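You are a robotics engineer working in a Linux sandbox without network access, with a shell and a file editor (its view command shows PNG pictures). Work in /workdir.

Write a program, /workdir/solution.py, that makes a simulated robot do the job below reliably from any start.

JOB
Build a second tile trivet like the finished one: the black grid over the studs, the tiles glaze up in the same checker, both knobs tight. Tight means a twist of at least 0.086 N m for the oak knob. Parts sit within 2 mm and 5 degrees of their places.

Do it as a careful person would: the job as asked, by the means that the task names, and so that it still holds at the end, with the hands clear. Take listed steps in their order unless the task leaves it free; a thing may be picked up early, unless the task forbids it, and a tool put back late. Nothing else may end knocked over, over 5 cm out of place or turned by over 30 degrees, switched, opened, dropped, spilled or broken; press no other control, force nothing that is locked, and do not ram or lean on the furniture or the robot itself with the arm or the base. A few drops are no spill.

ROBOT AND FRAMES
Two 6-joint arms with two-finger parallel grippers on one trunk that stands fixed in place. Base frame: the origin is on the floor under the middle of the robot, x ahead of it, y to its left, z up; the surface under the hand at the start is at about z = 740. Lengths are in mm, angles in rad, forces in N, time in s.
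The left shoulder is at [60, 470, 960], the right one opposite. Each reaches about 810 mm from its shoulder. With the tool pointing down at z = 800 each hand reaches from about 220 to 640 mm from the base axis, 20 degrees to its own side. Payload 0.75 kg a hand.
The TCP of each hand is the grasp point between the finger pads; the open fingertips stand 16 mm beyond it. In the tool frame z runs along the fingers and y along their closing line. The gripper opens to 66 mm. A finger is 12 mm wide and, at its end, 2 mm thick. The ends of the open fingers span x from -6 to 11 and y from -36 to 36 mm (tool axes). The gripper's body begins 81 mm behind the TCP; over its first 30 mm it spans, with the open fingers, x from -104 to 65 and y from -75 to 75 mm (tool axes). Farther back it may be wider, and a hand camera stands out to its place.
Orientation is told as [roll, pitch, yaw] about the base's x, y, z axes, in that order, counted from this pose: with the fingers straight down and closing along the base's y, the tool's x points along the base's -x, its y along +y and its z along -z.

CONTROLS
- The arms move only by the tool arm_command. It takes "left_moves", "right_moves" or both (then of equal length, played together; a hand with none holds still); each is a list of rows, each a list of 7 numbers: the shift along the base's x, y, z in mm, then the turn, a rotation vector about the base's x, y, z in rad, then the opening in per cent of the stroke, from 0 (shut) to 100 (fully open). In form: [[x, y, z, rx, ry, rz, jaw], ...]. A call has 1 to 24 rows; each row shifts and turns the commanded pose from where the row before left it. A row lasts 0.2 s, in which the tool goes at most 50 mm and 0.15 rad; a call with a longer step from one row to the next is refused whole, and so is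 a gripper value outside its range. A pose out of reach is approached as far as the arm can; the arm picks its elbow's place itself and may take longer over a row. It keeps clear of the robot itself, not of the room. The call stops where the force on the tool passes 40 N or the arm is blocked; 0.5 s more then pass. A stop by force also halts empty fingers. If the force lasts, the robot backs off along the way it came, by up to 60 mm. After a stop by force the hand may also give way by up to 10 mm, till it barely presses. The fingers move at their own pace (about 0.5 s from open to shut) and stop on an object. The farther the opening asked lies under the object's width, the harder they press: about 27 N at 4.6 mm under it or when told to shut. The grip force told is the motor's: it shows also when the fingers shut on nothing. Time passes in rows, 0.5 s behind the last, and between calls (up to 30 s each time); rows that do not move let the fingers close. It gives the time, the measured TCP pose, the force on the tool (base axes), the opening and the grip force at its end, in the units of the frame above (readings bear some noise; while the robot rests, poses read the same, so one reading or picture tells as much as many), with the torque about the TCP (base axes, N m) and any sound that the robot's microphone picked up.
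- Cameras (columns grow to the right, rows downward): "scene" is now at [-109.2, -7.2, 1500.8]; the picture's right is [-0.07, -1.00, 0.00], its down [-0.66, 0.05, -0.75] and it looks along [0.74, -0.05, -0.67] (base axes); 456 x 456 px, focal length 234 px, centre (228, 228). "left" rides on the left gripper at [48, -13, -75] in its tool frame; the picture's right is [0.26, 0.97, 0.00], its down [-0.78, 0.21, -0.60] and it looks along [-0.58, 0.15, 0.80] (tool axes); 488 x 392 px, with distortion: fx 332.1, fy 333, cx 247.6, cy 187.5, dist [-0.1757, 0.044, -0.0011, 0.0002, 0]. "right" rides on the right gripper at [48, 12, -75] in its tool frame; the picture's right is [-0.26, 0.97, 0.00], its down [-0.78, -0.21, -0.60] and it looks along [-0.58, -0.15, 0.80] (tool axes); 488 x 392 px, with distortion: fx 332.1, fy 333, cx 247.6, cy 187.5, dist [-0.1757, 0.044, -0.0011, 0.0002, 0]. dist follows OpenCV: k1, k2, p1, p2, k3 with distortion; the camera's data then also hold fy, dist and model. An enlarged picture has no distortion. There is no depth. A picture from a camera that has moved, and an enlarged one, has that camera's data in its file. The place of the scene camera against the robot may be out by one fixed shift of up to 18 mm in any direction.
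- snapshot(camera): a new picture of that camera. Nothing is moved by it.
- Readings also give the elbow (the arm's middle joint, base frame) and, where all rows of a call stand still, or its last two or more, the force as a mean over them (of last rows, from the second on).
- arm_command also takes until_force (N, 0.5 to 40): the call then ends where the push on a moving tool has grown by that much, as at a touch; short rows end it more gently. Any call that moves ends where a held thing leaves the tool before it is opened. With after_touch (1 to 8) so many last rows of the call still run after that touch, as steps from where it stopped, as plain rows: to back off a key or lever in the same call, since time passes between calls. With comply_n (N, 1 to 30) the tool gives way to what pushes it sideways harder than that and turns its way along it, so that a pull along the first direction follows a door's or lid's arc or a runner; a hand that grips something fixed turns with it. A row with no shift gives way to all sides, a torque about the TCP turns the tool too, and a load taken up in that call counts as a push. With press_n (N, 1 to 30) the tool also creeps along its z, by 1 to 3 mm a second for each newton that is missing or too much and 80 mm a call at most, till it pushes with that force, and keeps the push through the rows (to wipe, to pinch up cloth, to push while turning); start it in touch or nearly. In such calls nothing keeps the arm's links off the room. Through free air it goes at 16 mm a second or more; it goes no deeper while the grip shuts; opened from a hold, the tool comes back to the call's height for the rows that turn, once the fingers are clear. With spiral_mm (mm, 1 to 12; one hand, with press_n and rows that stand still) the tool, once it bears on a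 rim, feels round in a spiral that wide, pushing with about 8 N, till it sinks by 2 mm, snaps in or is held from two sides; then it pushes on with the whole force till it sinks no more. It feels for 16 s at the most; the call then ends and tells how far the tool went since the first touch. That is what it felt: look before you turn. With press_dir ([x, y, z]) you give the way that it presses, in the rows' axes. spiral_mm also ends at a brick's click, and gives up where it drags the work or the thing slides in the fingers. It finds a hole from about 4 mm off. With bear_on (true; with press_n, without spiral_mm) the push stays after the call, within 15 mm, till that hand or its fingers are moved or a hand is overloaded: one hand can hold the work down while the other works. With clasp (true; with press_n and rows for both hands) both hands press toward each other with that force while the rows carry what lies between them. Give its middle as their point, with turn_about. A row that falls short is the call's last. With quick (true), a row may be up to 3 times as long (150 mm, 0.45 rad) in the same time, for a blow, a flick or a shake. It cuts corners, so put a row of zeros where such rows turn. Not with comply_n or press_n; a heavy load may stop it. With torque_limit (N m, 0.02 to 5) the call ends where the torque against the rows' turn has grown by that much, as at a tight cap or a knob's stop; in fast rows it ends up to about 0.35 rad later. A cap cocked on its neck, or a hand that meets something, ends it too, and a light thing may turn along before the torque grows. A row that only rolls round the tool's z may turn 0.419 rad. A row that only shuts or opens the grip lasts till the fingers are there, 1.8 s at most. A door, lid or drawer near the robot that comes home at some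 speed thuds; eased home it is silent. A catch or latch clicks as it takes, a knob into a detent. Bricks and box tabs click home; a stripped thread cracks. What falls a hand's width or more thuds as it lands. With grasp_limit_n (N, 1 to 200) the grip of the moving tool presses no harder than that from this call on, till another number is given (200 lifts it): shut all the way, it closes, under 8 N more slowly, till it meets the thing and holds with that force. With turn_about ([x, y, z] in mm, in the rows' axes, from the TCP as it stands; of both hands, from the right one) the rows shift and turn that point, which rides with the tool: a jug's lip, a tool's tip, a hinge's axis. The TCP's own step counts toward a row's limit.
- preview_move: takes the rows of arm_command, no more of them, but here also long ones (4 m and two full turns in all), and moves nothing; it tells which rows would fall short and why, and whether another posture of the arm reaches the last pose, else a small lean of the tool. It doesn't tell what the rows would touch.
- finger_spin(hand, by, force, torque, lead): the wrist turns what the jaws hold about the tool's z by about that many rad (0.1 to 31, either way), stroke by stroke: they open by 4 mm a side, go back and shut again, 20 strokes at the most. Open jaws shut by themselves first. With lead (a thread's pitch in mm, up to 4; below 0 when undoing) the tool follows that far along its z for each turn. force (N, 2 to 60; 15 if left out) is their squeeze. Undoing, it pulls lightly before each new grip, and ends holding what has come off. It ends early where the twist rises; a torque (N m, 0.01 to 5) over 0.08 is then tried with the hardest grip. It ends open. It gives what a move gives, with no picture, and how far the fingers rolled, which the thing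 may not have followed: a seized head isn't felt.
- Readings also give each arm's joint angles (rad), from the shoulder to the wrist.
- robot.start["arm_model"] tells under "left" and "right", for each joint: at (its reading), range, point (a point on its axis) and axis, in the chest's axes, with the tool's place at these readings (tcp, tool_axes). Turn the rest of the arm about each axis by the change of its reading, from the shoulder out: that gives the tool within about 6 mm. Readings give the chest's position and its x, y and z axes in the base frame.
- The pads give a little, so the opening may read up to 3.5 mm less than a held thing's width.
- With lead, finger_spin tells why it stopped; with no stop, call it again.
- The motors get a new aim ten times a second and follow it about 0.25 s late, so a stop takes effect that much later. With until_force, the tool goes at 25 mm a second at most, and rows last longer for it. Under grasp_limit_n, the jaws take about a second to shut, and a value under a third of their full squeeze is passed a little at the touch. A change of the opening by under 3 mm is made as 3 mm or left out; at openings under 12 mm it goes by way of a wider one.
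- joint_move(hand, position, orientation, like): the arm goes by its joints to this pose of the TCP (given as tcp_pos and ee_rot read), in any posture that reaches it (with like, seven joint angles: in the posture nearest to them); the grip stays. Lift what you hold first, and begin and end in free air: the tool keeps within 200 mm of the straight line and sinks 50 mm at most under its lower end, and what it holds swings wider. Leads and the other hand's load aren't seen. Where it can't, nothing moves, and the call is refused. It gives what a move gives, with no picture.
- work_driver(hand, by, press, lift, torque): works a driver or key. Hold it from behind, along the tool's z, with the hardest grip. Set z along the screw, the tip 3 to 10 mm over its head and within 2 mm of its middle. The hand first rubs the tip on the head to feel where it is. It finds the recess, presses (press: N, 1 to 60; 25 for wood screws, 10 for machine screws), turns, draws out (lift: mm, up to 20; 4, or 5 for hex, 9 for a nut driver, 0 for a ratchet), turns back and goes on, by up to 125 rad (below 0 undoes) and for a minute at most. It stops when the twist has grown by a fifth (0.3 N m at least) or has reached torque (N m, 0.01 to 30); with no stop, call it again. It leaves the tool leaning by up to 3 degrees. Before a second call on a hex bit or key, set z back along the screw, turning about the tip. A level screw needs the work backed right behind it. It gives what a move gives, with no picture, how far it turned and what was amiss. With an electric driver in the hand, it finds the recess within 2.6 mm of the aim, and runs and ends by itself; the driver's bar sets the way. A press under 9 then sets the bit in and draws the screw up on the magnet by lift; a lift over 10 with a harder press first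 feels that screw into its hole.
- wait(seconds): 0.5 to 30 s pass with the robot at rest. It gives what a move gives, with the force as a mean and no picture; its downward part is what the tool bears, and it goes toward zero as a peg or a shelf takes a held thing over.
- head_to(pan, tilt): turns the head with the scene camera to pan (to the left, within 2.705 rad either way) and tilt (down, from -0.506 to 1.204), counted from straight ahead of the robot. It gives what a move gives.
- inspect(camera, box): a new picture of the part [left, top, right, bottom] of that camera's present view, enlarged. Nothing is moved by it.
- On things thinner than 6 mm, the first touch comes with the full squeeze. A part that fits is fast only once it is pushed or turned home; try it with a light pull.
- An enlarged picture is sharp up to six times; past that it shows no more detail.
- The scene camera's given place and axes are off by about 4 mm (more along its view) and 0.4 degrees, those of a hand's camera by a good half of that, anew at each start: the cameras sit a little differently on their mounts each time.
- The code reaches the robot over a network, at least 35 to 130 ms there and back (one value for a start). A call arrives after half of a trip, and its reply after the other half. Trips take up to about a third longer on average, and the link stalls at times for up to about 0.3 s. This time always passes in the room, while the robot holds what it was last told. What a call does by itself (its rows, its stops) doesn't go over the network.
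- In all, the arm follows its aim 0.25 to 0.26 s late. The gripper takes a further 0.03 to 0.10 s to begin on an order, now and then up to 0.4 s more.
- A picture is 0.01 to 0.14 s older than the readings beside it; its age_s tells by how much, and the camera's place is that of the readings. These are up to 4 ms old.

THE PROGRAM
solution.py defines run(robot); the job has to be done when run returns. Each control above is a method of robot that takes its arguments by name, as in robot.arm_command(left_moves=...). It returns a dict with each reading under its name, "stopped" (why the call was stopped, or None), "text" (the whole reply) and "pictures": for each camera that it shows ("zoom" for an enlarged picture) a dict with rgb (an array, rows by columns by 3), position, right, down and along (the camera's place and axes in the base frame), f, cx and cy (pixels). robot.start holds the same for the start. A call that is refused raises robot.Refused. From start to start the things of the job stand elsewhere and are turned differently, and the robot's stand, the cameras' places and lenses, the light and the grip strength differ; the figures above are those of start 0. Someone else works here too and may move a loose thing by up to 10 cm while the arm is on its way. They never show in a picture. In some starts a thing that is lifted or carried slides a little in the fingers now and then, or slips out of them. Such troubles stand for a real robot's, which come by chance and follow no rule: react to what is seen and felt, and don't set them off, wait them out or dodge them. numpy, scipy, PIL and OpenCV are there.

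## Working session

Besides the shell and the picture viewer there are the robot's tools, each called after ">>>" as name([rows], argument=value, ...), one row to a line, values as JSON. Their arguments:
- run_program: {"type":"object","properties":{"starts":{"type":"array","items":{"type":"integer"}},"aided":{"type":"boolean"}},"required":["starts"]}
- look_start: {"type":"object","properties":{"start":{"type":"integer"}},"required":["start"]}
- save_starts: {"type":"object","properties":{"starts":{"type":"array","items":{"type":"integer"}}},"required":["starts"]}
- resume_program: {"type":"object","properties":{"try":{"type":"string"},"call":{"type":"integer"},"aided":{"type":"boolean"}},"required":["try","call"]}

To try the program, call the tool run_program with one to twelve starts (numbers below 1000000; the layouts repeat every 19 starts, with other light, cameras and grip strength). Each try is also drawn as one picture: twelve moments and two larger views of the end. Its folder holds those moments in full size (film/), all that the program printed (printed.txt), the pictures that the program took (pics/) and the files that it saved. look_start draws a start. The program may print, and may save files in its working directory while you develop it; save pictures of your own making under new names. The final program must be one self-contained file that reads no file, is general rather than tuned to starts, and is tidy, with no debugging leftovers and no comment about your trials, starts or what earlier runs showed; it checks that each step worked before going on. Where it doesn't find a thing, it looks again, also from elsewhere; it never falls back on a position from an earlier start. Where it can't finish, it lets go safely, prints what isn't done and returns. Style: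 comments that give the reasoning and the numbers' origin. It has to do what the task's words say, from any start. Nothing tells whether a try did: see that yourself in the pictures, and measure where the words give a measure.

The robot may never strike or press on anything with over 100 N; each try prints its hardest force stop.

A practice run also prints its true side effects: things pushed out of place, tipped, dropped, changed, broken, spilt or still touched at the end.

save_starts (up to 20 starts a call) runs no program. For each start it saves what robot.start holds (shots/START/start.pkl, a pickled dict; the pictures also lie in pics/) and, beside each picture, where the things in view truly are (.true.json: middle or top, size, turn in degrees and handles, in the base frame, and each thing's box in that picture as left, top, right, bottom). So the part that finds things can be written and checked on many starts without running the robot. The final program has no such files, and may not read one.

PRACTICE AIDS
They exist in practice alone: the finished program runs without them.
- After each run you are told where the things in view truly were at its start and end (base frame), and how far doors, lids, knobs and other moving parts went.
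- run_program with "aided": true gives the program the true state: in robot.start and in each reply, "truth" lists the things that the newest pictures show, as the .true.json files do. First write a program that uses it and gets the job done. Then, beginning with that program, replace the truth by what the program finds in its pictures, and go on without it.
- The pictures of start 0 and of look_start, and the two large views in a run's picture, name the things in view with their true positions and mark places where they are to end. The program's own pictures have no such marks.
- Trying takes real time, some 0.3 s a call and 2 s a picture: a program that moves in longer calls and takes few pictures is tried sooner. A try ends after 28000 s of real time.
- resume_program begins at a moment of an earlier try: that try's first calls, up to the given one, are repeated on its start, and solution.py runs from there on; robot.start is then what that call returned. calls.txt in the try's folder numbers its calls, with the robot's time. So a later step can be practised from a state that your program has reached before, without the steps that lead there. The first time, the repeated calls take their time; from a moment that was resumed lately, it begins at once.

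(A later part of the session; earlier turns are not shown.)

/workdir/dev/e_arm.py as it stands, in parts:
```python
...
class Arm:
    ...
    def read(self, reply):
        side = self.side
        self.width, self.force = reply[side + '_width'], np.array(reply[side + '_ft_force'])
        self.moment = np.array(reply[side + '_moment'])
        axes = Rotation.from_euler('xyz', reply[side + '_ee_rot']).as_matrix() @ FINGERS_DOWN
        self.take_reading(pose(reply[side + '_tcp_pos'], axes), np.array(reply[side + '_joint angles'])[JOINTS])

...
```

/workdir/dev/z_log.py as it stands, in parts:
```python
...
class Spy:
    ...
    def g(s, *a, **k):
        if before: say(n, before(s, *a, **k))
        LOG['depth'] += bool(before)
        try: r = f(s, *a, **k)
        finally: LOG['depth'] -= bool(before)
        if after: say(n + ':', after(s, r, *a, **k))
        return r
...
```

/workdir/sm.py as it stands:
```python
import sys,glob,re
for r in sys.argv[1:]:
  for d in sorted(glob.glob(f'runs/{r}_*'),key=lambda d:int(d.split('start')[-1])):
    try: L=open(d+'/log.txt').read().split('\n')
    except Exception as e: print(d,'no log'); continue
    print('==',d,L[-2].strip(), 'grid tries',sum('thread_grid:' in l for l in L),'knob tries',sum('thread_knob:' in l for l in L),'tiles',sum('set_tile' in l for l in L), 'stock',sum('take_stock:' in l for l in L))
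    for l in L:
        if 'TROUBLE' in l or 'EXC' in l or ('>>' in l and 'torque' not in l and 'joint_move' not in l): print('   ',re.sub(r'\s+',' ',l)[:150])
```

```bash
cd /workdir && python sm.py 023; sed -n 1,75p runs/023_start19/log.txt | cut -c1-170
```

```text
== runs/023_start19 542  1142 cpu 124 grid tries 6 knob tries 2 tiles 9 stock 6
     66 127 >> arm_command the right tool went since the first touch: [0.0, -0.8, -6.6] | stopped in row 2 (right hand): it sank and bears again, or is he
     77 144 >> arm_command the right tool went since the first touch: [-4.6, -7.4, -13.2] | stopped in row 2 (right hand): it sank and bears again, or is 
     85 158 >> arm_command the right tool went since the first touch: [-1.2, -3.9, -7.1] | stopped in row 2 (right hand): it sank and bears again, or is h
     97 186 >> arm_command the right tool went since the first touch: [-2.5, 1.4, 0.1]
     97 186 TROUBLE the grid does not go over the studs
     102 198 >> arm_command stopped in row 3 (right hand): the force on the tool passed its limit at 54 N (the readings are from after the stop); the comm
     102 198 TROUBLE the right arm stopped: stopped in row 3 (right hand): the force on the tool passed its limit at 54 N (the readings are from after the
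     133 258 >> arm_command the right tool went since the first touch: [-3.1, -3.4, -6.5] | stopped in row 2 (right hand): it sank and bears again, or is 
     144 286 >> arm_command the right tool went since the first touch: [-2.3, 1.5, -4.4]
     428 867 TROUBLE a part is not where it was
== runs/023_start20 761  1144 cpu 104 grid tries 1 knob tries 0 tiles 35 stock 8
     75 126 >> arm_command stopped in row 24 (left hand): the held thing left the tool; the commanded pose is now the measured one
     75 126 TROUBLE the left arm stopped: stopped in row 24 (left hand): the held thing left the tool; the commanded pose is now the measured one
     186 281 >> arm_command stopped in row 5 (left hand): the held thing left the tool; the commanded pose is now the measured one
     186 281 TROUBLE the left arm stopped: stopped in row 5 (left hand): the held thing left the tool; the commanded pose is now the measured one
     200 303 TROUBLE a part is not where it was
     367 566 TROUBLE the right arm does not reach
     464 745 TROUBLE the plinth or the grid is not where it was
     761 1144 TROUBLE the right arm does not reach
== runs/023_start21 692  1353 cpu 125 grid tries 1 knob tries 2 tiles 19 stock 6
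     83 149 TROUBLE a part is not where it was
     294 542 TROUBLE the plinth or the grid is not where it was
== runs/023_start22 691  1317 cpu 108 grid tries 5 knob tries 2 tiles 15 stock 7
     62 115 >> arm_command the right tool went since the first touch: [2.5, 0.3, -1.9]
     74 142 >> arm_command the right tool went since the first touch: [-3.6, 0.2, -1.7]
     98 160 TROUBLE the grid is not over the studs
     131 212 >> arm_command the right tool went since the first touch: [-0.2, -2.0, -10.6] | stopped in row 2 (right hand): it sank and bears again, or is
     143 239 >> arm_command the right tool went since the first touch: [-3.5, -3.8, -15.8] | stopped in row 2 (right hand): it sank and bears again, or is
     260 432 TROUBLE the right arm does not reach
     381 634 >> arm_command left hand out of reach, approached as far as the arm can: row 3 (row 3: the arm is stretched; short by 8.0 mm and 0.0 rad)
   2     1 take_stock 
  12     5   see plinth 0.92 d12.7/2.0 [531.9  31.5 740. ] yaw89.8 tilt0.1
  12     5   see plinth 0.93 d1.0/1.9 [532.1  31.6 740. ] yaw89.8 tilt0.0
  12     5   see grid 1.00 d2.0/0.3 [ 433.  -263.8  761.2] yaw91.8 tilt0.1
  12     5 take_stock: edge 300.0 on False filled 0 loose c[536 297 746]0.98 c[616 229 747]0.98 g[531 371 746]0.97 g[605 377 747]0.96 g[611 303 747]0.96 c[540 222 748]0.9
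  12     5 drag cost 0.6 to [392.  24. 740.] yaw90.0 tilt0.0
  14    30   travel: left miss[-1.5  0.3 -1.4] [ 0.3  0.3 -0.3] F[-9. 11. -1.]
  15    30   see plinth 0.96 d8.2/2.1 [532.9  29.9 740. ] yaw89.7 tilt0.1
  16    34   travel: left miss[ 0.9  1.8 -0.1] [0.2 0.  0.3] F[ 3. -1.  3.]
  17    34   see plinth 0.86 d1.8/0.4 [532.8  27.9 740. ] yaw89.9 tilt0.1
  19    43   travel: left miss[ 0.1 -0.  -2.2] [-0.2 -0.1 -0. ] F[-16.  10.   0.]
  20    43   see plinth 1.00 d1.6/0.1 [532.   27.6 740. ] yaw90.0 tilt0.1
  20    43   grab left plinth tilt-10 q[0.57 0.86 0.93 0.13 1.27 2.07]
  22    46     settle: True miss[ 0.4 -1.4  1.1] [-0.1 -0.  -0. ] F[-15.   9.   4.]
  23    48     grip: 0 -> 47.6
  24    53   push: miss[ 4.1  3.1 -1.8] [0.2 0.1 1.7] F[12. -8. -8.]
  26    55   settle: False miss[3.8 2.8 0.4] [-0.  -0.1  1.6] F[11. -8. -7.]
  26    55   release at [398.8  26.9 740.5] yaw91.6 tilt0.1
  27    56     grip: 66 -> 65.8
  28    57 take_stock 
  38    61   see plinth 0.94 d2.2/0.5 [398.1  26.7 739.9] yaw91.6 tilt0.1
  38    61   see grid 0.98 d3.0/0.2 [ 434.3 -268.2  761.3] yaw92.0 tilt0.1
  38    61 take_stock: edge 302.0 on False filled 0 loose c[615 225 747]0.98 c[535 292 747]0.98 g[611 299 747]0.96 g[605 374 746]0.96 c[540 218 748]0.96 g[461 286 746]0.9
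  38    61 lay_grid 
  40    86   travel: right miss[-2.1 -0.6 -1.9] [-0.3  0.   0.3] F[-5. -9. -2.]
  41    86   see plinth 0.89 d14.0/5.7 [397.5  26.5 739.9] yaw91.4 tilt0.1
  42    90   travel: right miss[ 1.9 -1.6 -1.4] [-0.3  0.1 -0.3] F[ -8. -10.   0.]
  43    90   see plinth 0.96 d3.3/0.6 [397.   26.9 739.9] yaw91.3 tilt0.1
  44    94   travel: right miss[-0.1 -0.2 -1.5] [0.2 0.1 0.3] F[12.  6. -3.]
  45    94   see grid 0.96 d4.1/0.3 [ 434.6 -270.7  760.9] yaw92.1 tilt0.1
  47    96   see grid 0.96 d0.4/0.2 [ 434.9 -271.   760.9] yaw92.1 tilt0.0
  47    96   grab right grid tilt-10 q[0.47 0.63 1.54 0.16 1.14 0.44]
  49    99     settle: True miss[0.5 0.1 0.3] [-0.  -0.   0.1] F[1. 0. 4.]
  50   100     grip: 0 -> 14.5
  53   110   travel: right miss[-1.4  0.2  0.4] [-0.   0.1 -0.2] F[-11. -16.  -1.]
  54   110   see grid 0.90 d0.7/0.3 held [28.1 -6.4 12.3] yaw90.0 tilt170.5
  55   110   see grid 1.00 d1.1/0.2 held [28.1 -6.4 12.3] yaw90.0 tilt170.6
  55   110   see plinth 1.00 d0.4/0.1 [397.5  24.4 740. ] yaw91.5 tilt0.1
  55   110   thread_grid [[-1.    0. 
  57   112     see grid 0.91 d0.0/0.0 held [28.1 -6.4 12.3] yaw90.0 tilt170.6
  58   112     see grid 1.00 d0.2/0.1 held [28.1 -6.4 12.3] yaw90.0 tilt170.6
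  58   112     see plinth 1.00 d0.2/0.1 [397.6  24.4 740. ] yaw91.4 tilt0.1
  64   118     settle: False miss[-1.4 -0.2 -1.1] [-0.1  0.1  0.2] F[ 9. 14. -5.]
  65   120     push: miss[-0.5  1.   7.3] [ 0.  -0.3  0.5] F[-6. -8. 10.]
  66   127     >> arm_command the right tool went since the first touch: [0.0, -0.8, -6.6] | stopped in row 2 (right hand): it sank and bears again, or is held from two s
  66   127   thread_grid: False [-0.6 -0.9 12.2] yaw0.9 tilt0.9
  66   127   thread_grid [[-1.    0. 
  68   128     see grid 0.86 d1.3/4.3 held [28.7 -6.3 11.5] yaw89.3 tilt169.4
  69   128     see grid 0.91 d0.5/0.1 held [28.7 -6.3 11.5] yaw89.3 tilt169.5
  69   128     see plinth 1.00 d0.1/0.1 [397.6  24.5 740.1] yaw91.5 tilt0.1
  75   135     settle: False miss[1.2 0.2 1.5] [ 0.1 -0.2 -0.1] F[ 4.  5. -2.]
  76   137     push: miss[1.4 1.5 7.4] [ 0.7 -0.6 -0. ] F[-5. -7.  4.]
  77   144     >> arm_command the right tool went since the first touch: [-4.6, -7.4, -13.2] | stopped in row 2 (right hand): it sank and bears again, or is held from two
  77   144   thread_grid: False [ 6.  -3.5  5.1] yaw0.7 tilt0.8
  77   144   thread_grid [[-1.    0. 
  79   146     see grid 0.84 d0.7/0.3 held [28.6 -6.3 10.9] yaw89.1 tilt169.5
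  80   146     see grid 1.00 d0.5/0.2 held [28.6 -6.3 10.8] yaw89.1 tilt169.5
  80   146     see plinth 0.90 d1.9/0.4 [396.8  22.9 740.1] yaw91.9 tilt0.1
  83   149     settle: True miss[ 0.1 -0.1 -0.3] [ 0.2 -0.2 -0.2] F[10. 14. -8.]
  84   151     push: miss[1.8 1.6 8.4] [ 0.4 -0.3 -0.1] F[ -8. -11.   6.]
  85   158     >> arm_command the right tool went since the first touch: [-1.2, -3.9, -7.1] | stopped in row 2 (right hand): it sank and bears again, or is held from two 
  85   158   thread_grid: False [ 1.6  0.3 13.5] yaw0.9 tilt2.3
  85   158   thread_grid [[-1.    0. 
  87   159     see grid 0.87 d2.3/5.6 held [29.3 -6.4 10.2] yaw88.2 tilt165.4
  88   159     see grid 0.94 d0.2/0.4 held [29.3 -6.4 10.1] yaw88.2 tilt165.4
  88   159     see plinth 1.00 d1.1/0.0 [397.9  22.5 740.1] yaw91.8 tilt0.1
  94   166     settle: False miss[-1.7 -2.6 -6.5] [-0.7  0.5  0.2] F[ 5.  7. -8.]
  95   168     push: miss[-0.7 -0.1 -1.1] [-0.2  0.1  0. ] F[-1. -3.  2.]
  96   169     push: miss[0.3 0.5 8.9] [-0.2 -0.1  0. ] F[-12. -17.  15.]
  97   186     >> arm_command the right tool went since the first touch: [-2.5, 1.4, 0.1]
  97   186   thread_grid: False [-2.3 -2.5  8.4] yaw0.4 tilt0.8
  97   186   TROUBLE the grid does not go over the studs
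 100   196 travel: right miss[ 10.2 -16.1 -17.3] [ 4.7 -5.2  0.1] F[12.  6. -9.]
 100   196 set_down [[  -0.04   
 102   198   >> arm_command stopped in row 3 (right hand): the force on the tool passed its limit at 54 N (the readings are from after the stop); the commanded pose is no
```

```bash
cd /workdir && cat mont.py && ls runs/023_start19/*.jpg | head -30 | xargs -n1 basename | tr '\n' ' '; python -c "
import cv2
for n in (57,58): print(cv2.imread(f'runs/023_start19/d{n:04d}.jpg').shape)"; python mont.py v/a.png 2 1.6 runs/023_start19/d0057.jpg runs/023_start19/d0058.jpg; head -c 900 shots/0/pics/*scene.true.json
```

```text
import sys,cv2,numpy as np,os
# usage: mont.py out cols scale files...
out,cols,sc=sys.argv[1],int(sys.argv[2]),float(sys.argv[3])
ims=[]
for f in sys.argv[4:]:
    im=cv2.imread(f)
    if sc!=1: im=cv2.resize(im,None,fx=sc,fy=sc,interpolation=cv2.INTER_AREA if sc<1 else cv2.INTER_CUBIC)
    cv2.putText(im,os.path.basename(f)[:-4],(4,14),0,0.5,(0,0,255),1)
    ims.append(im)
H=max(i.shape[0] for i in ims);W=max(i.shape[1] for i in ims)
ims=[cv2.copyMakeBorder(i,0,H-i.shape[0],0,W-i.shape[1],0) for i in ims]
while len(ims)%cols: ims.append(ims[0]*0)
cv2.imwrite(out,np.vstack([np.hstack(ims[i:i+cols]) for i in range(0,len(ims),cols)]))
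d0012.jpg d0015.jpg d0017.jpg d0020.jpg d0038.jpg d0041.jpg d0043.jpg d0045.jpg d0047.jpg d0054.jpg d0055.jpg d0057.jpg d0058.jpg d0068.jpg d0069.jpg d0079.jpg d0080.jpg d0087.jpg d0088.jpg d0113.jpg d0116.jpg d0118.jpg d0124.jpg d0125.jpg d0127.jpg d0128.jpg d0135.jpg d0136.jpg d0156.jpg d0158.jpg (392, 488, 3)
(456, 456, 3)
{"time_s": 0.0, "things": [{"name": "bare oak plinth", "centre": [530.0, 25.0, 758.0], "size": [250.0, 172.0, 37.0], "yaw": -90.0, "tilt": 0, "foot_top_z": [740.0, 777.0], "box": [175, 242, 237, 278]}, {"name": "black tile grid", "centre": [435.0, -271.0, 764.0], "size": [250.0, 172.0, 6.0], "yaw": -88.0, "tilt": 0, "foot_top_z": [761.0, 767.0], "box": [250, 253, 316, 293]}, {"name": "green tile", "centre": [450.0, 355.0, 756.0], "size": [40.0, 40.0, 14.0], "yaw": -89.0, "tilt": 0, "foot_top_z": [749.0, 763.0], "box": [111, 273, 125, 284]}, {"name": "cream tile", "centre": [421.0, 211.0, 754.0], "size": [40.0, 40.0, 14.0], "yaw": -174.0, "tilt": 23, "foot_top_z": [740.0, 768.0], "box": [150, 277, 162, 290]}, {"name": "green tile", "centre": [457.0, 282.0, 756.0], "size": [40.0, 40.0, 14.0], "yaw": -82.0, "tilt": 0, "foot_top_z": [749.0, 763.0], "box": [132, 270, 145, 282]}, {"name": "cre
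```

View /workdir/v/a.png

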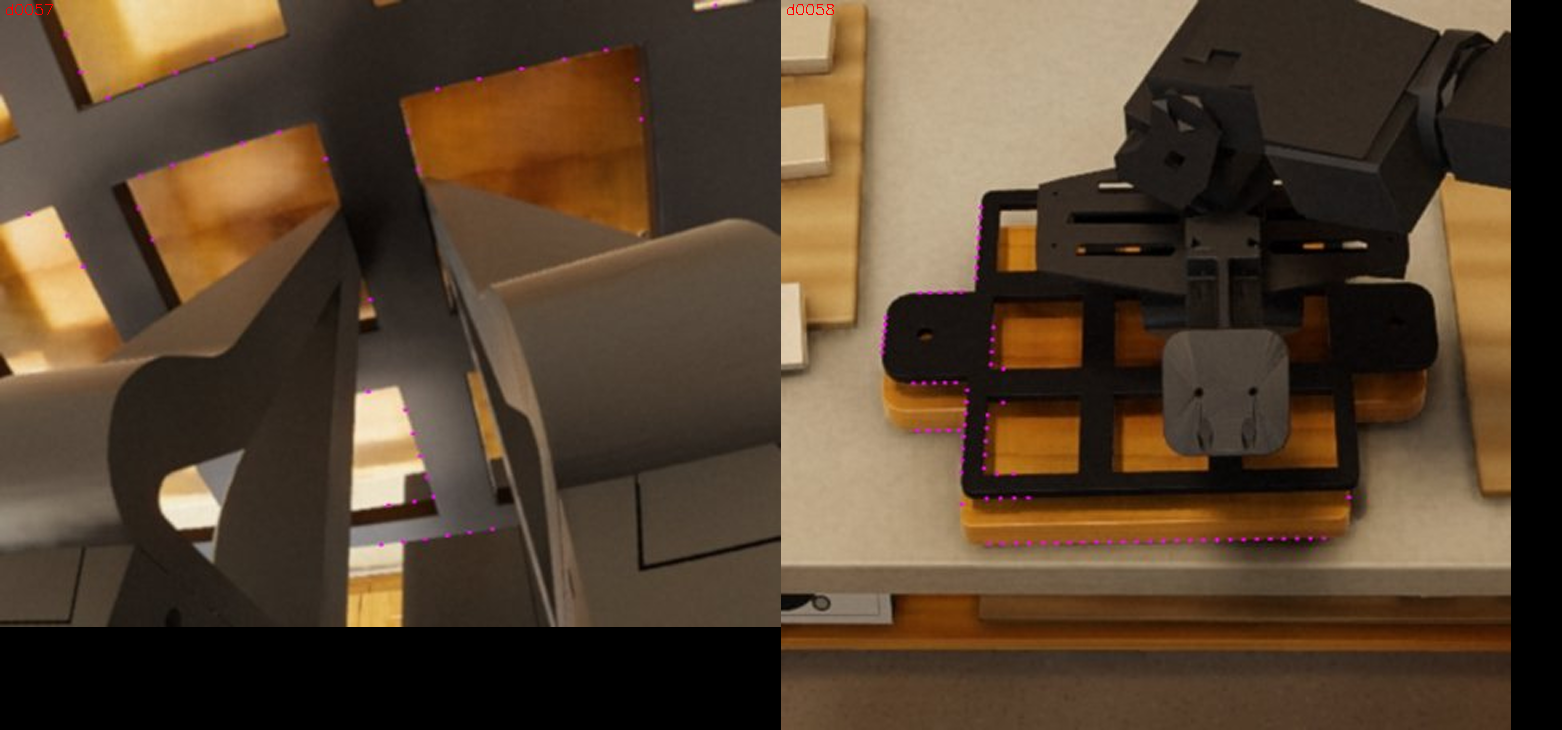

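```bash
cd /workdir; grep -n "set_tile\|stance\|TROUBLE\|take_stock:\|grab\|release\|grip" runs/023_start20/log.txt | sed -n 8,110p | cut -d: -f2- | sed 's/  */ /g' | cut -c1-135 | grep -v "grip: 4[78]" | head -90
```

```text
 43 75 grip: 0 -> 14.6
 57 93 release at [402.6 3.2 763.1] yaw-88.0 tilt0.2
 58 94 grip: 29 -> 28.6
 67 99 take_stock: edge 298.0 on True filled 0 loose c[574 238 747]0.99 c[498 237 748]0.98 c[423 236 748]0.98 g[425 311 746]0.94 c[500 
 67 99 set_tile (1, 1)
 69 114 stance green 0.98 off[-8. -1.8 3.4] [492.3 385. 748.6] yaw-0.8 tilt0.1
 71 116 grab left green tilt0 q[ 0.22 0.56 1.69 -0.03 0.85 0.19]
 73 118 grip: 0 -> 38.8
 75 126 TROUBLE the left arm stopped: stopped in row 24 (left hand): the held thing left the tool; the commanded pose is now the measur
 77 128 grip: 10 -> 9.9
 85 131 take_stock: edge 298.0 on True filled 0 loose c[499 237 746]0.98 c[423 236 748]0.97 g[425 311 746]0.96 c[500 312 745]0.95 c[574
 85 131 set_tile (1, 1)
 88 146 stance green 0.94 off[-5.2 -1.8 3.3] [419.8 309.1 749.4] yaw3.0 tilt0.1
 90 148 grab left green tilt0 q[ 0.45 0.44 1.9 -0.04 0.76 0.48]
 92 151 grip: 0 -> 38.8
 101 172 release at [345.3 55.1 760.2] yaw-177.6 tilt0.4
 104 175 stance green 0.87 off[ 2.3 -0.6 2.5] [347.1 56. 762.3] yaw2.2 tilt0.0
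 104 175 set_tile (1, 1)
 106 177 stance green 0.88 off[0.8 0.4 1. ] [347.9 56.4 763.3] yaw92.0 tilt0.1
 108 179 grab left green tilt-0 q[ 1. 0.69 1.38 -0.04 1.02 -2.12]
 112 183 grip: 0 -> 38.8
 120 196 release at [346.7 55.2 761. ] yaw-178.2 tilt0.7
 123 199 stance green 0.91 off[2.2 0.3 2.6] [347.6 56.4 762.3] yaw91.8 tilt0.0
 123 199 set_tile (1, 1)
 125 201 stance green 0.91 off[ 0.3 -0.2 0.2] [347.9 56.2 762.5] yaw2.0 tilt0.1
 127 203 grab left green tilt-0 q[ 1. 0.7 1.37 -0.03 1.02 -2.13]
 130 207 grip: 0 -> 38.8
 139 221 release at [346.6 55.1 761.3] yaw-177.6 tilt0.6
 142 224 stance green 0.94 off[ 0.9 -0.1 2.7] [346.9 55.9 762.5] yaw92.4 tilt0.1
 142 224 set_tile (1, 1)
 144 226 stance green 0.88 off[0.4 0. 0.6] [347.4 55.9 763.1] yaw2.3 tilt0.1
 146 228 grab left green tilt-0 q[ 1. 0.69 1.37 -0.03 1.03 -2.13]
 148 230 grip: 0 -> 38.8
 156 244 release at [346.6 55.4 761.9] yaw-178.3 tilt0.4
 159 247 stance green 1.00 off[1.8 0.8 2.5] [347.1 56.6 762.3] yaw2.1 tilt0.0
 159 247 set_tile (1, 1)
 161 249 stance green 0.94 off[ 0.1 -0. -0.1] [347.2 56.5 762.1] yaw2.1 tilt0.0
 163 251 grab left green tilt-0 q[ 1. 0.7 1.37 -0.04 1.02 -2.12]
 166 255 grip: 0 -> 38.8
 175 269 release at [346.7 55.2 761. ] yaw-178.1 tilt0.4
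 178 272 stance green 0.92 off[2. 0.3 2.7] [347.6 56.3 762.4] yaw1.9 tilt0.1
 178 272 set_tile (1, 1)
 180 274 stance green 0.89 off[-0.2 0.2 -0.1] [347.4 56.5 762.3] yaw92.1 tilt0.1
 182 276 grab left green tilt-0 q[ 1. 0.7 1.37 -0.04 1.03 -2.13]
 185 279 grip: 0 -> 38.8
 186 281 TROUBLE the left arm stopped: stopped in row 5 (left hand): the held thing left the tool; the commanded pose is now the measur
 188 283 grip: 10 -> 9.9
 196 287 take_stock: edge 298.0 on True filled 1 loose c[422 237 748]0.98 c[572 238 747]0.98 c[498 238 747]0.96 c[499 313 745]0.95 g[58
 196 287 set_tile (1, 0)
 198 301 stance cream 0.93 off[-7.8 -1.4 4.8] [490.8 311.1 750.2] yaw-2.7 tilt0.0
 200 303 TROUBLE a part is not where it was
 208 306 take_stock: edge 298.0 on True filled 1 loose c[498 237 747]0.99 c[422 236 748]0.98 c[572 238 747]0.95 c[485 370 747]0.95 g[43
 208 306 set_tile (1, 0)
 210 317 stance cream 0.93 off[-7.4 -1.2 3.8] [477.6 368.9 750.4] yaw3.2 tilt0.0
 212 319 grab left cream tilt0 q[ 0.26 0.53 1.73 -0.04 0.83 0.31]
 215 323 grip: 0 -> 38.8
 224 344 release at [402.5 57.3 761.2] yaw-178.1 tilt0.4
 227 347 stance cream 0.91 off[2.5 0. 2.6] [403.5 58. 762.5] yaw2.2 tilt0.0
 227 347 set_tile (1, 0)
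 229 349 stance cream 0.91 off[0.6 0.5 0.8] [404.1 58.5 763.2] yaw2.4 tilt0.1
 231 351 grab left cream tilt-0 q[ 0.91 0.82 1.15 -0.04 1.13 -2.21]
 234 355 grip: 0 -> 38.8
 245 370 release at [402.6 57.6 761. ] yaw-178.2 tilt0.5
 248 373 stance cream 0.92 off[2.1 0.5 2.6] [404. 58.3 762.5] yaw2.0 tilt0.0
 248 373 set_tile (1, 0)
 250 375 stance cream 0.89 off[0.4 0.2 0.7] [404.4 58.6 763.2] yaw2.3 tilt0.0
 252 377 grab left cream tilt-0 q[ 0.91 0.81 1.15 -0.03 1.14 -2.21]
 255 381 grip: 0 -> 38.8
 264 395 release at [401.5 58.3 761.4] yaw-177.6 tilt0.9
 267 397 stance cream 0.97 off[0.8 0.7 2.9] [402.8 58.9 762.8] yaw2.3 tilt0.1
 267 397 set_tile (1, 0)
 269 400 stance cream 0.93 off[0.5 0.4 0.5] [403.3 59.3 763.3] yaw2.5 tilt0.0
 271 401 grab left cream tilt-0 q[ 0.91 0.82 1.15 -0.03 1.14 -2.21]
 275 406 grip: 0 -> 38.8
 283 419 release at [403.6 56.4 761.5] yaw-177.7 tilt0.6
 286 422 stance cream 1.00 off[ 3.8 -1.8 2.5] [404.5 57.3 762.4] yaw2.4 tilt0.0
 286 422 set_tile (0, 1)
 289 430 stance cream 0.94 off[-3.6 0.4 2.2] [418.5 236.9 750. ] yaw1.1 tilt0.0
 291 432 grab left cream tilt0 q[ 0.61 0.52 1.74 -0.03 0.83 -0.96]
 294 436 grip: 0 -> 38.8
 308 460 release at [349.7 -1.2 761.7] yaw-178.6 tilt1.0
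 311 462 stance cream 0.93 off[1.4 0.2 2.4] [350.1 -0.5 762.2] yaw1.4 tilt0.0
 311 462 set_tile (1, -1)
 314 471 stance green 0.88 off[-7. -0.2 4.1] [415.9 385.5 750. ] yaw-3.6 tilt0.0
 316 473 grab left green tilt-10 q[ 0.37 0.39 2. -0.27 0.76 -1.12]
 319 477 grip: 0 -> 38.8
 331 504 release at [457.9 59.2 759.6] yaw91.4 tilt0.3
 334 507 stance green 0.89 off[-0.5 1.1 -0.9] [458.5 59.4 759.3] yaw1.7 tilt0.0
 334 507 set_tile (0, 0)
 336 512 stance green 0.95 off[-8.5 -0.6 2. ] [564.9 386.5 748.3] yaw2.2 tilt0.0
```

```bash
cd /workdir && sed -n '/ 67 .*set_tile/,/ 106 /p' runs/023_start20/log.txt | cut -c1-130 | sed 's/  */ /g' | tail -24;  python mont.py v/a.png 2 1.6 runs/023_start20/d0104.jpg runs/023_start20/d0227.jpg
```

```text
 85 131 see grid 1.00 d1.1/0.1 [403. 2.8 760.1] yaw91.9 tilt0.1
 85 131 take_stock: edge 298.0 on True filled 0 loose c[499 237 746]0.98 c[423 236 748]0.97 g[425 311 746]0.96 c[500 312 745]0.
 85 131 set_tile (1, 1)
 87 146 travel: left miss[-1.1 -0.3 0. ] [ 0.1 0.3 -0. ] F[ 1. -2. 4.]
 88 146 stance green 0.94 off[-5.2 -1.8 3.3] [419.8 309.1 749.4] yaw3.0 tilt0.1
 90 148 see green 0.90 d0.6/0.2 [419.5 309.2 749. ] yaw3.2 tilt0.1
 90 148 grab left green tilt0 q[ 0.45 0.44 1.9 -0.04 0.76 0.48]
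 91 149 settle: True miss[ 1. -0.3 1.7] [ 0. 0. -0.2] F[ 2. -1. 4.]
 92 151 grip: 0 -> 38.8
 95 162 travel: left miss[-0.2 0.1 -1.7] [-0.1 -0.3 0.3] F[-7. 10. 1.]
 96 162 see green 0.96 d1.0/1.8 held [ 3.1 0.3 23.9] yaw179.5 tilt178.3
 96 162 see grid 1.00 d3.4/0.5 [402.9 2.6 760. ] yaw92.0 tilt0.1
 96 162 slide_in [[ 0. -1. 
 98 164 see green 0.99 d0.4/0.4 held [ 2.9 0.3 24.3] yaw179.2 tilt178.2
 98 164 see grid 0.91 d0.8/0.2 [402.9 2.6 759.9] yaw92.0 tilt0.1
 99 165 settle: True miss[ 0.1 -0.4 -0.1] [-0.1 0. -0.2] F[-7. 10. 3.]
 101 172 push: miss[-0.5 -2.5 3.4] [-0.4 0.1 0.4] F[-9. 13. 7.]
 101 172 release at [345.3 55.1 760.2] yaw-177.6 tilt0.4
 102 173 grip: 48 -> 47.9
 104 175 see grid 0.78 d1.5/0.2 [403.6 2.3 759.9] yaw92.2 tilt0.1
 104 175 stance green 0.87 off[ 2.3 -0.6 2.5] [347.1 56. 762.3] yaw2.2 tilt0.0
 104 175 set_tile (1, 1)
 105 177 travel: left miss[-0.9 0.4 -3. ] [0.1 0.5 0.1] F[-2. 2. -1.]
 106 177 stance green 0.88 off[0.8 0.4 1. ] [347.9 56.4 763.3] yaw92.0 tilt0.1
```

View /workdir/v/a.png

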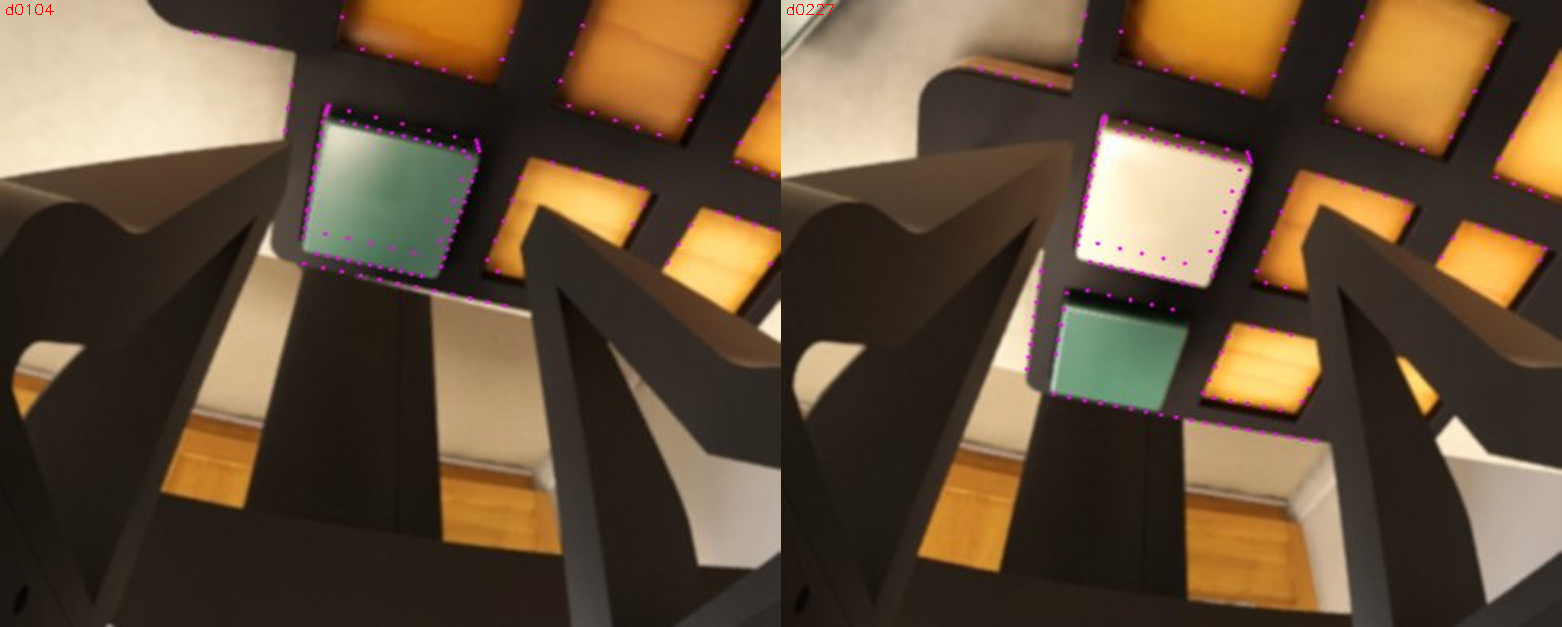

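```bash
cd /workdir && for s in 19 20 21 22; do echo "== $s"; grep -A4 "release at" runs/023_start$s/log.txt | grep "stance" | sed 's/.*stance//; s/  */ /g; s/\] \[.*\]/]/; s/yaw[-0-9.]*//' | tr '\n' ';' | cut -c1-1100; echo; done; sed -n '/^ 35[0-9] /,/^ 37[6] /p' runs/023_start20/log.txt | cut -c1-200 | sed 's/  */ /g' | tail -16
```

```text
== 19
 green 0.87 off[-1.9 -1. 2. ]  tilt0.1; cream 0.98 off[2.1 0.2 2. ]  tilt0.1; cream 1.00 off[0.5 1.2 1.5]  tilt0.1; green 0.97 off[ 0. -0.3 2.2]  tilt0.0; green 0.97 off[ 2.7 -3.1 1.8]  tilt0.1; green 0.97 off[-0.8 0. 1.9]  tilt0.1; cream 0.98 off[-0.4 0.5 1.8]  tilt0.0; cream 0.93 off[ 1.2 -0.9 1.3]  tilt0.0; green 1.00 off[-0.7 1.7 2.2]  tilt0.0; knob 0.78 off[-4.4 4.9 6.8]  tilt0.0; knob 0.80 off[1.8 2. 3.1]  tilt0.1;

== 20
 green 0.87 off[ 2.3 -0.6 2.5]  tilt0.0; green 0.91 off[2.2 0.3 2.6]  tilt0.0; green 0.94 off[ 0.9 -0.1 2.7]  tilt0.1; green 1.00 off[1.8 0.8 2.5]  tilt0.0; green 0.92 off[2. 0.3 2.7]  tilt0.1; cream 0.91 off[2.5 0. 2.6]  tilt0.0; cream 0.92 off[2.1 0.5 2.6]  tilt0.0; cream 0.97 off[0.8 0.7 2.9]  tilt0.1; cream 1.00 off[ 3.8 -1.8 2.5]  tilt0.0; cream 0.93 off[1.4 0.2 2.4]  tilt0.0; green 0.89 off[-0.5 1.1 -0.9]  tilt0.0; green 0.92 off[6.7 0.6 1.5]  tilt17.1; green 0.95 off[2. 2.7 2.3]  tilt0.0; green 0.89 off[ 1. -4.7 2.1]  tilt0.0; green 0.98 off[ 1.8 -1. 3. ]  tilt0.0; cream 0.95 off[ 1.3 -0.7 2.9]  tilt0.0; cream 0.95 off[0.3 0.2 2.9]  tilt0.0; cream 0.95 off[ 0.6 -0.4 3. ]  tilt0.0; cream 0.95 off[ 1.3 -0.8 2.9]  tilt0.0; cream 0.94 off[ 1.1 -1.3 2.8]  tilt0.0; cream 0.95 off[ 0.2 -1.2 3. ]  tilt0.0; cream 0.95 off[0.8 0.1 2.9]  tilt0.0; cream 0.94 off[ 0.8 -1.2 2.8]  tilt0.0; cream 0.95 off[ 0.6 -1.8 2.9]  tilt0.1; cream 0.95 off[ 0.9 -0.9 2.9]  tilt0.0; cream 0.95 off[ 1.1 -1.1 2.8]  tilt0.0; cream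 0.94 off[ 0.4 -0. 2.9]  tilt0.1; cream 0.95 off[ 0.8 -1. 2.9]  tilt0.0; cream 0

== 21
 green 1.00 off[ 1.7 -0.2 1.6]  tilt0.0; cream 1.00 off[0.7 1.2 1.4]  tilt0.0; cream 0.96 off[ 0.8 -1. 1.5]  tilt0.0; green 0.88 off[ 3.4 -3.2 7.7]  tilt0.0; green 0.97 off[ 0.5 -1. -1.5]  tilt0.1; green 0.97 off[ 0.8 -2.1 2.4]  tilt0.0; green 0.98 off[-0.9 0.2 2.1]  tilt0.0; cream 1.00 off[ 2. -3.3 1.6]  tilt0.0; green 0.89 off[-1.4 1.9 2.2]  tilt14.0; green 0.95 off[-1.4 4.5 -1.7]  tilt10.5; green 0.95 off[1.3 5.1 4.6]  tilt0.1; green 0.98 off[0.5 3.6 4.4]  tilt0.1; green 0.94 off[0.6 4.9 4.7]  tilt0.1; green 0.96 off[0.6 3.8 4.3]  tilt0.1; green 0.93 off[-0. 4.9 4.3]  tilt0.0; green 0.97 off[1.2 5.1 4.6]  tilt0.0; green 0.96 off[3.3 2.8 6.8]  tilt0.0; green 0.99 off[1.6 0.6 1.2]  tilt0.1; knob 0.95 off[-2.9 0.8 1.5]  tilt0.1; knob 0.65 off[-0.8 -1. 0.3]  tilt0.0;

== 22
 green 0.93 off[ 0.3 -0.1 2.6]  tilt0.1; green 0.89 off[ 2.2 -1.1 2.2]  tilt0.1; cream 0.99 off[-0.1 -1.3 2.4]  tilt0.1; cream 0.99 off[ 1.3 -1.9 2.3]  tilt0.1; green 0.89 off[-0.2 -2.2 4.7]  tilt14.5; green 0.91 off[ 4.7 -3.6 4. ]  tilt0.0; green 0.97 off[-1. -1. -1.7]  tilt0.1; green 0.86 off[-1.5 -1.1 -1.6]  tilt0.0; green 0.95 off[ 0.6 -2.2 2.4]  tilt0.0; cream 0.94 off[ 0.9 -3.1 2.6]  tilt0.1; cream 1.00 off[1.4 2. 1.2]  tilt0.1; cream 1.00 off[ 0.3 -1.9 -6.3]  tilt0.0; cream 1.00 off[2. 0.8 1. ]  tilt0.1; green 0.90 off[ 1.5 -3.1 0.9]  tilt0.1; green 0.95 off[-1.4 -0.5 1.4]  tilt0.1; knob 0.93 off[-1.3 0.2 1.4]  tilt0.1; knob 0.70 off[-1. 1.6 -0. ]  tilt0.0;

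 747 1121 grip: 0 -> 38.8
 749 1124 travel: left miss[-0.4 0.6 -0.8] [0.1 0.2 0.2] F[ 15. -15. -4.]
 750 1124 see cream 1.00 d1.2/0.3 held [ 7.8 0.1 21.9] yaw179.8 tilt160.7
 750 1124 see grid 0.74 d0.9/0.1 [406.8 3.7 760.4] yaw94.1 tilt0.2
 750 1124 slide_in [[ 1. 0.
 752 1125 see cream 1.00 d0.1/0.1 held [ 7.9 0.1 21.8] yaw179.8 tilt160.6
 752 1125 see grid 0.73 d0.3/0.1 [406.7 3.7 760.4] yaw94.1 tilt0.2
 754 1128 settle: True miss[0.6 0.8 0.9] [ 0.2 -0.1 -0.1] F[-11. 11. 1.]
 756 1135 push: miss[ 5.1 -0.7 8.8] [-0.6 -1.1 -0.3] F[-7. 7. 10.]
 756 1135 release at [467. 5.9 766.4] yaw93.8 tilt1.4
 757 1136 grip: 48 -> 47.9
 759 1138 see grid 0.72 d0.5/0.2 [407. 3.7 760.4] yaw93.9 tilt0.2
 759 1138 stance cream 0.98 off[ 4. -0.6 4.6] [468.2 7.9 765.5] yaw0.4 tilt15.5
 759 1138 set_tile (0, -1)
 761 1144 TROUBLE the right arm does not reach
 761 1144 cpu 104
```

```bash
cd /workdir && grep -B9 "^ 464.*TROUBLE" runs/023_start20/log.txt | cut -c1-150 | sed 's/  */ /g'; echo; grep -B6 "^ 294.*TROUBLE" runs/023_start21/log.txt | cut -c1-150 | sed 's/  */ /g'; echo; grep -B5 "^ 260.*TROUBLE" runs/023_start22/log.txt | cut -c1-150 | sed 's/  */ /g'; echo;  grep -B4 -A2 "^ 381.*>>" runs/023_start22/log.txt | cut -c1-150 | sed 's/  */ /g'
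```

```text
 455 735 stance green 0.99 off[ 1.2 -0.7 0.1] [352.1 -55.4 763.1] yaw92.1 tilt11.4
 457 737 see green 0.96 d1.5/5.6 [351.4 -54.8 762.3] yaw-175.9 tilt7.7
 457 737 grab right green tilt-3 q[ 0.94 0.71 1.35 0.06 1.09 -2.24]
 460 740 settle: True miss[ 0.2 -0.4 0. ] [-0.1 0.1 -0. ] F[1. 2. 2.]
 461 742 grip: 0 -> 39.1
 463 745 travel: right miss[-0.4 -1.5 -0.6] [-0.6 0.6 0.2] F[ 8. 12. -5.]
 464 745 see green 0.86 d0.6/0.4 held [ 6.2 -0.1 21.6] yaw179.7 tilt170.5
 464 745 see grid 0.49 d0.0/0.0 [404. 5.9 760.2] yaw92.5 tilt0.2
 464 745 see grid 0.51 d0.0/0.0 [404. 5.9 760.2] yaw92.5 tilt0.2
 464 745 TROUBLE the plinth or the grid is not where it was

 289 531 settle: True miss[ 0.4 -0.7 -0.8] [-0.1 -0.1 -0.1] F[ 4. -6. -4.]
 291 538 push: miss[ 1.1 -1.6 5.1] [-0.5 0. -0.1] F[-6. 12. 7.]
 291 538 release at [ 353.4 -117.5 761.9] yaw86.5 tilt0.5
 292 540 grip: 48 -> 48.0
 294 542 see grid 0.50 d0.0/0.0 [354.6 -60.8 759.9] yaw86.6 tilt0.1
 294 542 see grid 0.51 d0.0/0.0 [354.6 -60.8 759.9] yaw86.6 tilt0.1
 294 542 TROUBLE the plinth or the grid is not where it was

 255 424 release at [408.4 -5.4 765.6] yaw85.9 tilt0.5
 256 426 grip: 48 -> 46.8
 258 427 see grid 0.62 d1.3/0.2 [348.4 -55.2 760.1] yaw86.3 tilt0.2
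 258 427 stance green 0.89 off[-0.2 -2.2 4.7] [408.1 -7.2 765.2] yaw85.7 tilt14.5
 258 427 set_tile (1, -1)
 260 432 TROUBLE the right arm does not reach

 378 630 grip: 48 -> 47.8
 380 632 see grid 0.71 d1.8/0.4 [348.3 -56.2 760.2] yaw85.6 tilt0.1
 380 632 stance cream 0.94 off[ 0.9 -3.1 2.6] [404.9 -62.1 762.8] yaw-4.5 tilt0.1
 380 632 set_tile (0, -1)
 381 634 >> arm_command left hand out of reach, approached as far as the arm can: row 3 (row 3: the arm is stretched; short by 8.0 mm and 0.0 rad)
 384 645 travel: right miss[-2.9 -3.3 -2.3] [-0.1 0.4 0.4] F[ -8. -11. 2.]
 385 645 stance cream 1.00 off[-1.4 3.4 -1.1] [403.5 -58.8 761.7] yaw-3.9 tilt0.1
```

```bash
cd /workdir && for s in 19 20 21 22; do echo "== $s"; grep -A8 "slide_in \[" runs/023_start$s/log.txt | grep -v "^--" > /dev/null; python - <<E
import re
L=open('runs/023_start$s/log.txt').read().split('\n')
for i,l in enumerate(L):
    if 'slide_in [' in l:
        B=L[i:i+14]; g=[x for x in L[:i] if 'grab' in x][-1]; p=[x for x in L[:i] if 'set_tile' in x][-1]
        f=lambda k:next((re.sub(r'\s+',' ',x.split(k)[1]) for x in B if k in x),'')
        st=f('stance'); z=float(f('push: miss').split(']')[0].split()[-1].strip('['))
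        if z>5.5 or 'tilt1' in st: print(l.split()[0],p.split('set_tile')[1],g.split('grab ')[1][:22],'| set',f('settle:')[:24],'| push',f('push: miss')[:36],'|',st[:28],st[-9:])
E
done; python mont.py v/a.png 3 1.1 runs/023_start20/d0464.jpg runs/023_start21/d0294.jpg runs/023_start20/d0759.jpg
```

```text
== 19
185  (1, 0) left cream tilt0 q[0.5 | set  True miss[-0.8 0.5 0.2] | push [ 1.8 -1.7 5.9] [-0.4 -0.5 -0.2] F[- |  cream 0.98 off[2.1 0.2 2. ] 6 tilt0.1
== 20
345  (0, 0) left green tilt-10 q[0 | set  True miss[-0.5 -0.8 1.3 | push [ 7.4 -1. 6.9] [-1.1 -0.4 0.4] F[-3. |  green 0.92 off[6.7 0.6 1.5]  tilt17.1
367  (0, 0) right green tilt-10 q[ | set  True miss[ 1.2 -0.6 -1. | push [ 1.1 -0.5 4.4] [-0.1 -0.2 0. ] F[-5 |  green 0.98 off[ 2.3 -1.4 -4  tilt12.2
419  (-1, 1) left green tilt-10 q[  | set  True miss[-0.4 0.3 0.5] | push [ 0.4 -3.2 7.2] [-0.7 -0.1 0.1] F[ 7 |  green 0.89 off[ 1. -4.7 2.1 1 tilt0.0
531  (0, -1) left cream tilt-19 q[0 | set  True miss[0. 0.7 0.8] [ | push [ 0.9 -0.9 5.7] [-0.8 -0.4 0.4] F[-1 |  cream 0.95 off[ 0.6 -0.4 3. 5 tilt0.0
750  (0, -1) left cream tilt-19 q[0 | set  True miss[0.6 0.8 0.9]  | push [ 5.1 -0.7 8.8] [-0.6 -1.1 -0.3] F[- |  cream 0.98 off[ 4. -0.6 4.6  tilt15.5
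== 21
167  (1, -1) left green tilt-10 q[0 | set  False miss[ 0.5 -1.3 0. | push [ 1.9 -1.4 6.1] [-0.5 -0.5 -0.2] F[  |  green 0.88 off[ 3.4 -3.2 7. 9 tilt0.0
221  (0, 0) left green tilt-19 q[0 | set  True miss[-0.7 0.6 -1.5 | push [ 0. -2.7 6. ] [-0.7 -0. -0.3] F[-5. |  green 0.97 off[ 0.8 -2.1 2. 7 tilt0.0
261  (0, -1) left cream tilt-8 q[0. | set  True miss[-0.6 -0. 0.3] | push [ 2.3 -2.1 6.8] [-0.5 -0.3 -0.2] F[  |  cream 1.00 off[ 2. -3.3 1.6 9 tilt0.0
337  (-1, -1) right green tilt-0 q[  | set  True miss[-0.5 0.4 -0.3 | push [3.9 4.5 9. ] [ 0.8 -0.7 -0.3] F[7.  |  green 0.95 off[-1.4 4.5 -1.  tilt10.5
355  (-1, -1) right green tilt0 q[ 0 | set  True miss[ 0. -0.6 0.9] | push [0.8 4.7 6.1] [ 0.4 -0.6 -0. ] F[ 8. |  green 0.95 off[1.3 5.1 4.6] 8 tilt0.1
373  (-1, -1) right green tilt0 q[ 0 | set  True miss[0.5 0.6 0.6]  | push [0.3 3.4 6. ] [ 0.3 -0.4 0.1] F[ 8.  |  green 0.98 off[0.5 3.6 4.4] 9 tilt0.1
391  (-1, -1) right green tilt0 q[ 0 | set  True miss[0.6 0.2 0.6]  | push [0.1 4.4 6.3] [ 0.3 -0.2 0.1] F[ 9.  |  green 0.94 off[0.6 4.9 4.7] 8 tilt0.1
409  (-1, -1) right green tilt0 q[ 0 | set  True miss[ 0.6 -0. 0. ] | push [0.1 3.6 6.1] [ 0.2 -0.4 -0.1] F[9.  |  green 0.96 off[0.6 3.8 4.3] 8 tilt0.1
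427  (-1, -1) right green tilt0 q[ 0 | set  True miss[0.8 0.8 0.3]  | push [0.1 5.3 6. ] [ 0.4 -0.5 0.2] F[8. 9 |  green 0.93 off[-0. 4.9 4.3] 5 tilt0.0
446  (-1, -1) right green tilt0 q[ 0 | set  True miss[0.3 0. 0.2] [ | push [0.5 4.5 6.1] [ 0.3 -0.4 -0.1] F[ 9. |  green 0.97 off[1.2 5.1 4.6] 2 tilt0.0
465  (-1, -1) right green tilt0 q[ 0 | set  True miss[-0.4 -0.3 -0. | push [3.4 3. 6.1] [ 0.5 -0.5 0.2] F[ 9. 1 |  green 0.96 off[3.3 2.8 6.8] 2 tilt0.0
== 22
172  (1, 1) left green tilt0 q[ 0. | set  True miss[-0.4 -0.7 0.9 | push [ 0.6 -1.6 5.8] [-0.3 -0.2 0.3] F[-9 |  green 0.93 off[ 0.3 -0.1 2. 4 tilt0.1
249  (1, -1) left green tilt-11 q[0 | set  True miss[ 0.7 -0.8 0.9 | push [ 0.6 -3. 8.3] [-0.6 -0.4 -0.2] F[-1 |  green 0.89 off[-0.2 -2.2 4.  tilt14.5
279  (1, -1) left green tilt-1 q[0. | set  True miss[-0.5 0.6 1.3] | push [ 2.8 -4.2 9.3] [-0.9 -0.6 -0. ] F[  |  green 0.91 off[ 4.7 -3.6 4. 1 tilt0.0
304  (1, -1) right green tilt-10 q[ | set  True miss[-0.6 0.4 0.2] | push [1.6 1.4 6.9] [-0. -0.4 0.2] F[-15.  |  green 0.97 off[-1. -1. -1.7 0 tilt0.1
328  (0, 0) left green tilt-19 q[0 | set  True miss[ 1. -0.7 -0.1 | push [-0. -3.5 9.7] [-0.8 -0.2 0.3] F[-9. |  green 0.86 off[-1.5 -1.1 -1 0 tilt0.0
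349  (-1, 1) left green tilt-20 q[0 | set  True miss[ 0.7 -0.3 0.6 | push [ 0.1 -3. 8. ] [-0.6 0.3 0.3] F[-5.  |  green 0.95 off[ 0.6 -2.2 2. 0 tilt0.0
416  (-1, 0) left cream tilt-29 q[0 | set  True miss[-1. -0.3 -0.9 | push [-1. -2.9 6.7] [-0.5 0.7 0.4] F[-6.  |  cream 1.00 off[ 0.3 -1.9 -6 1 tilt0.0
```

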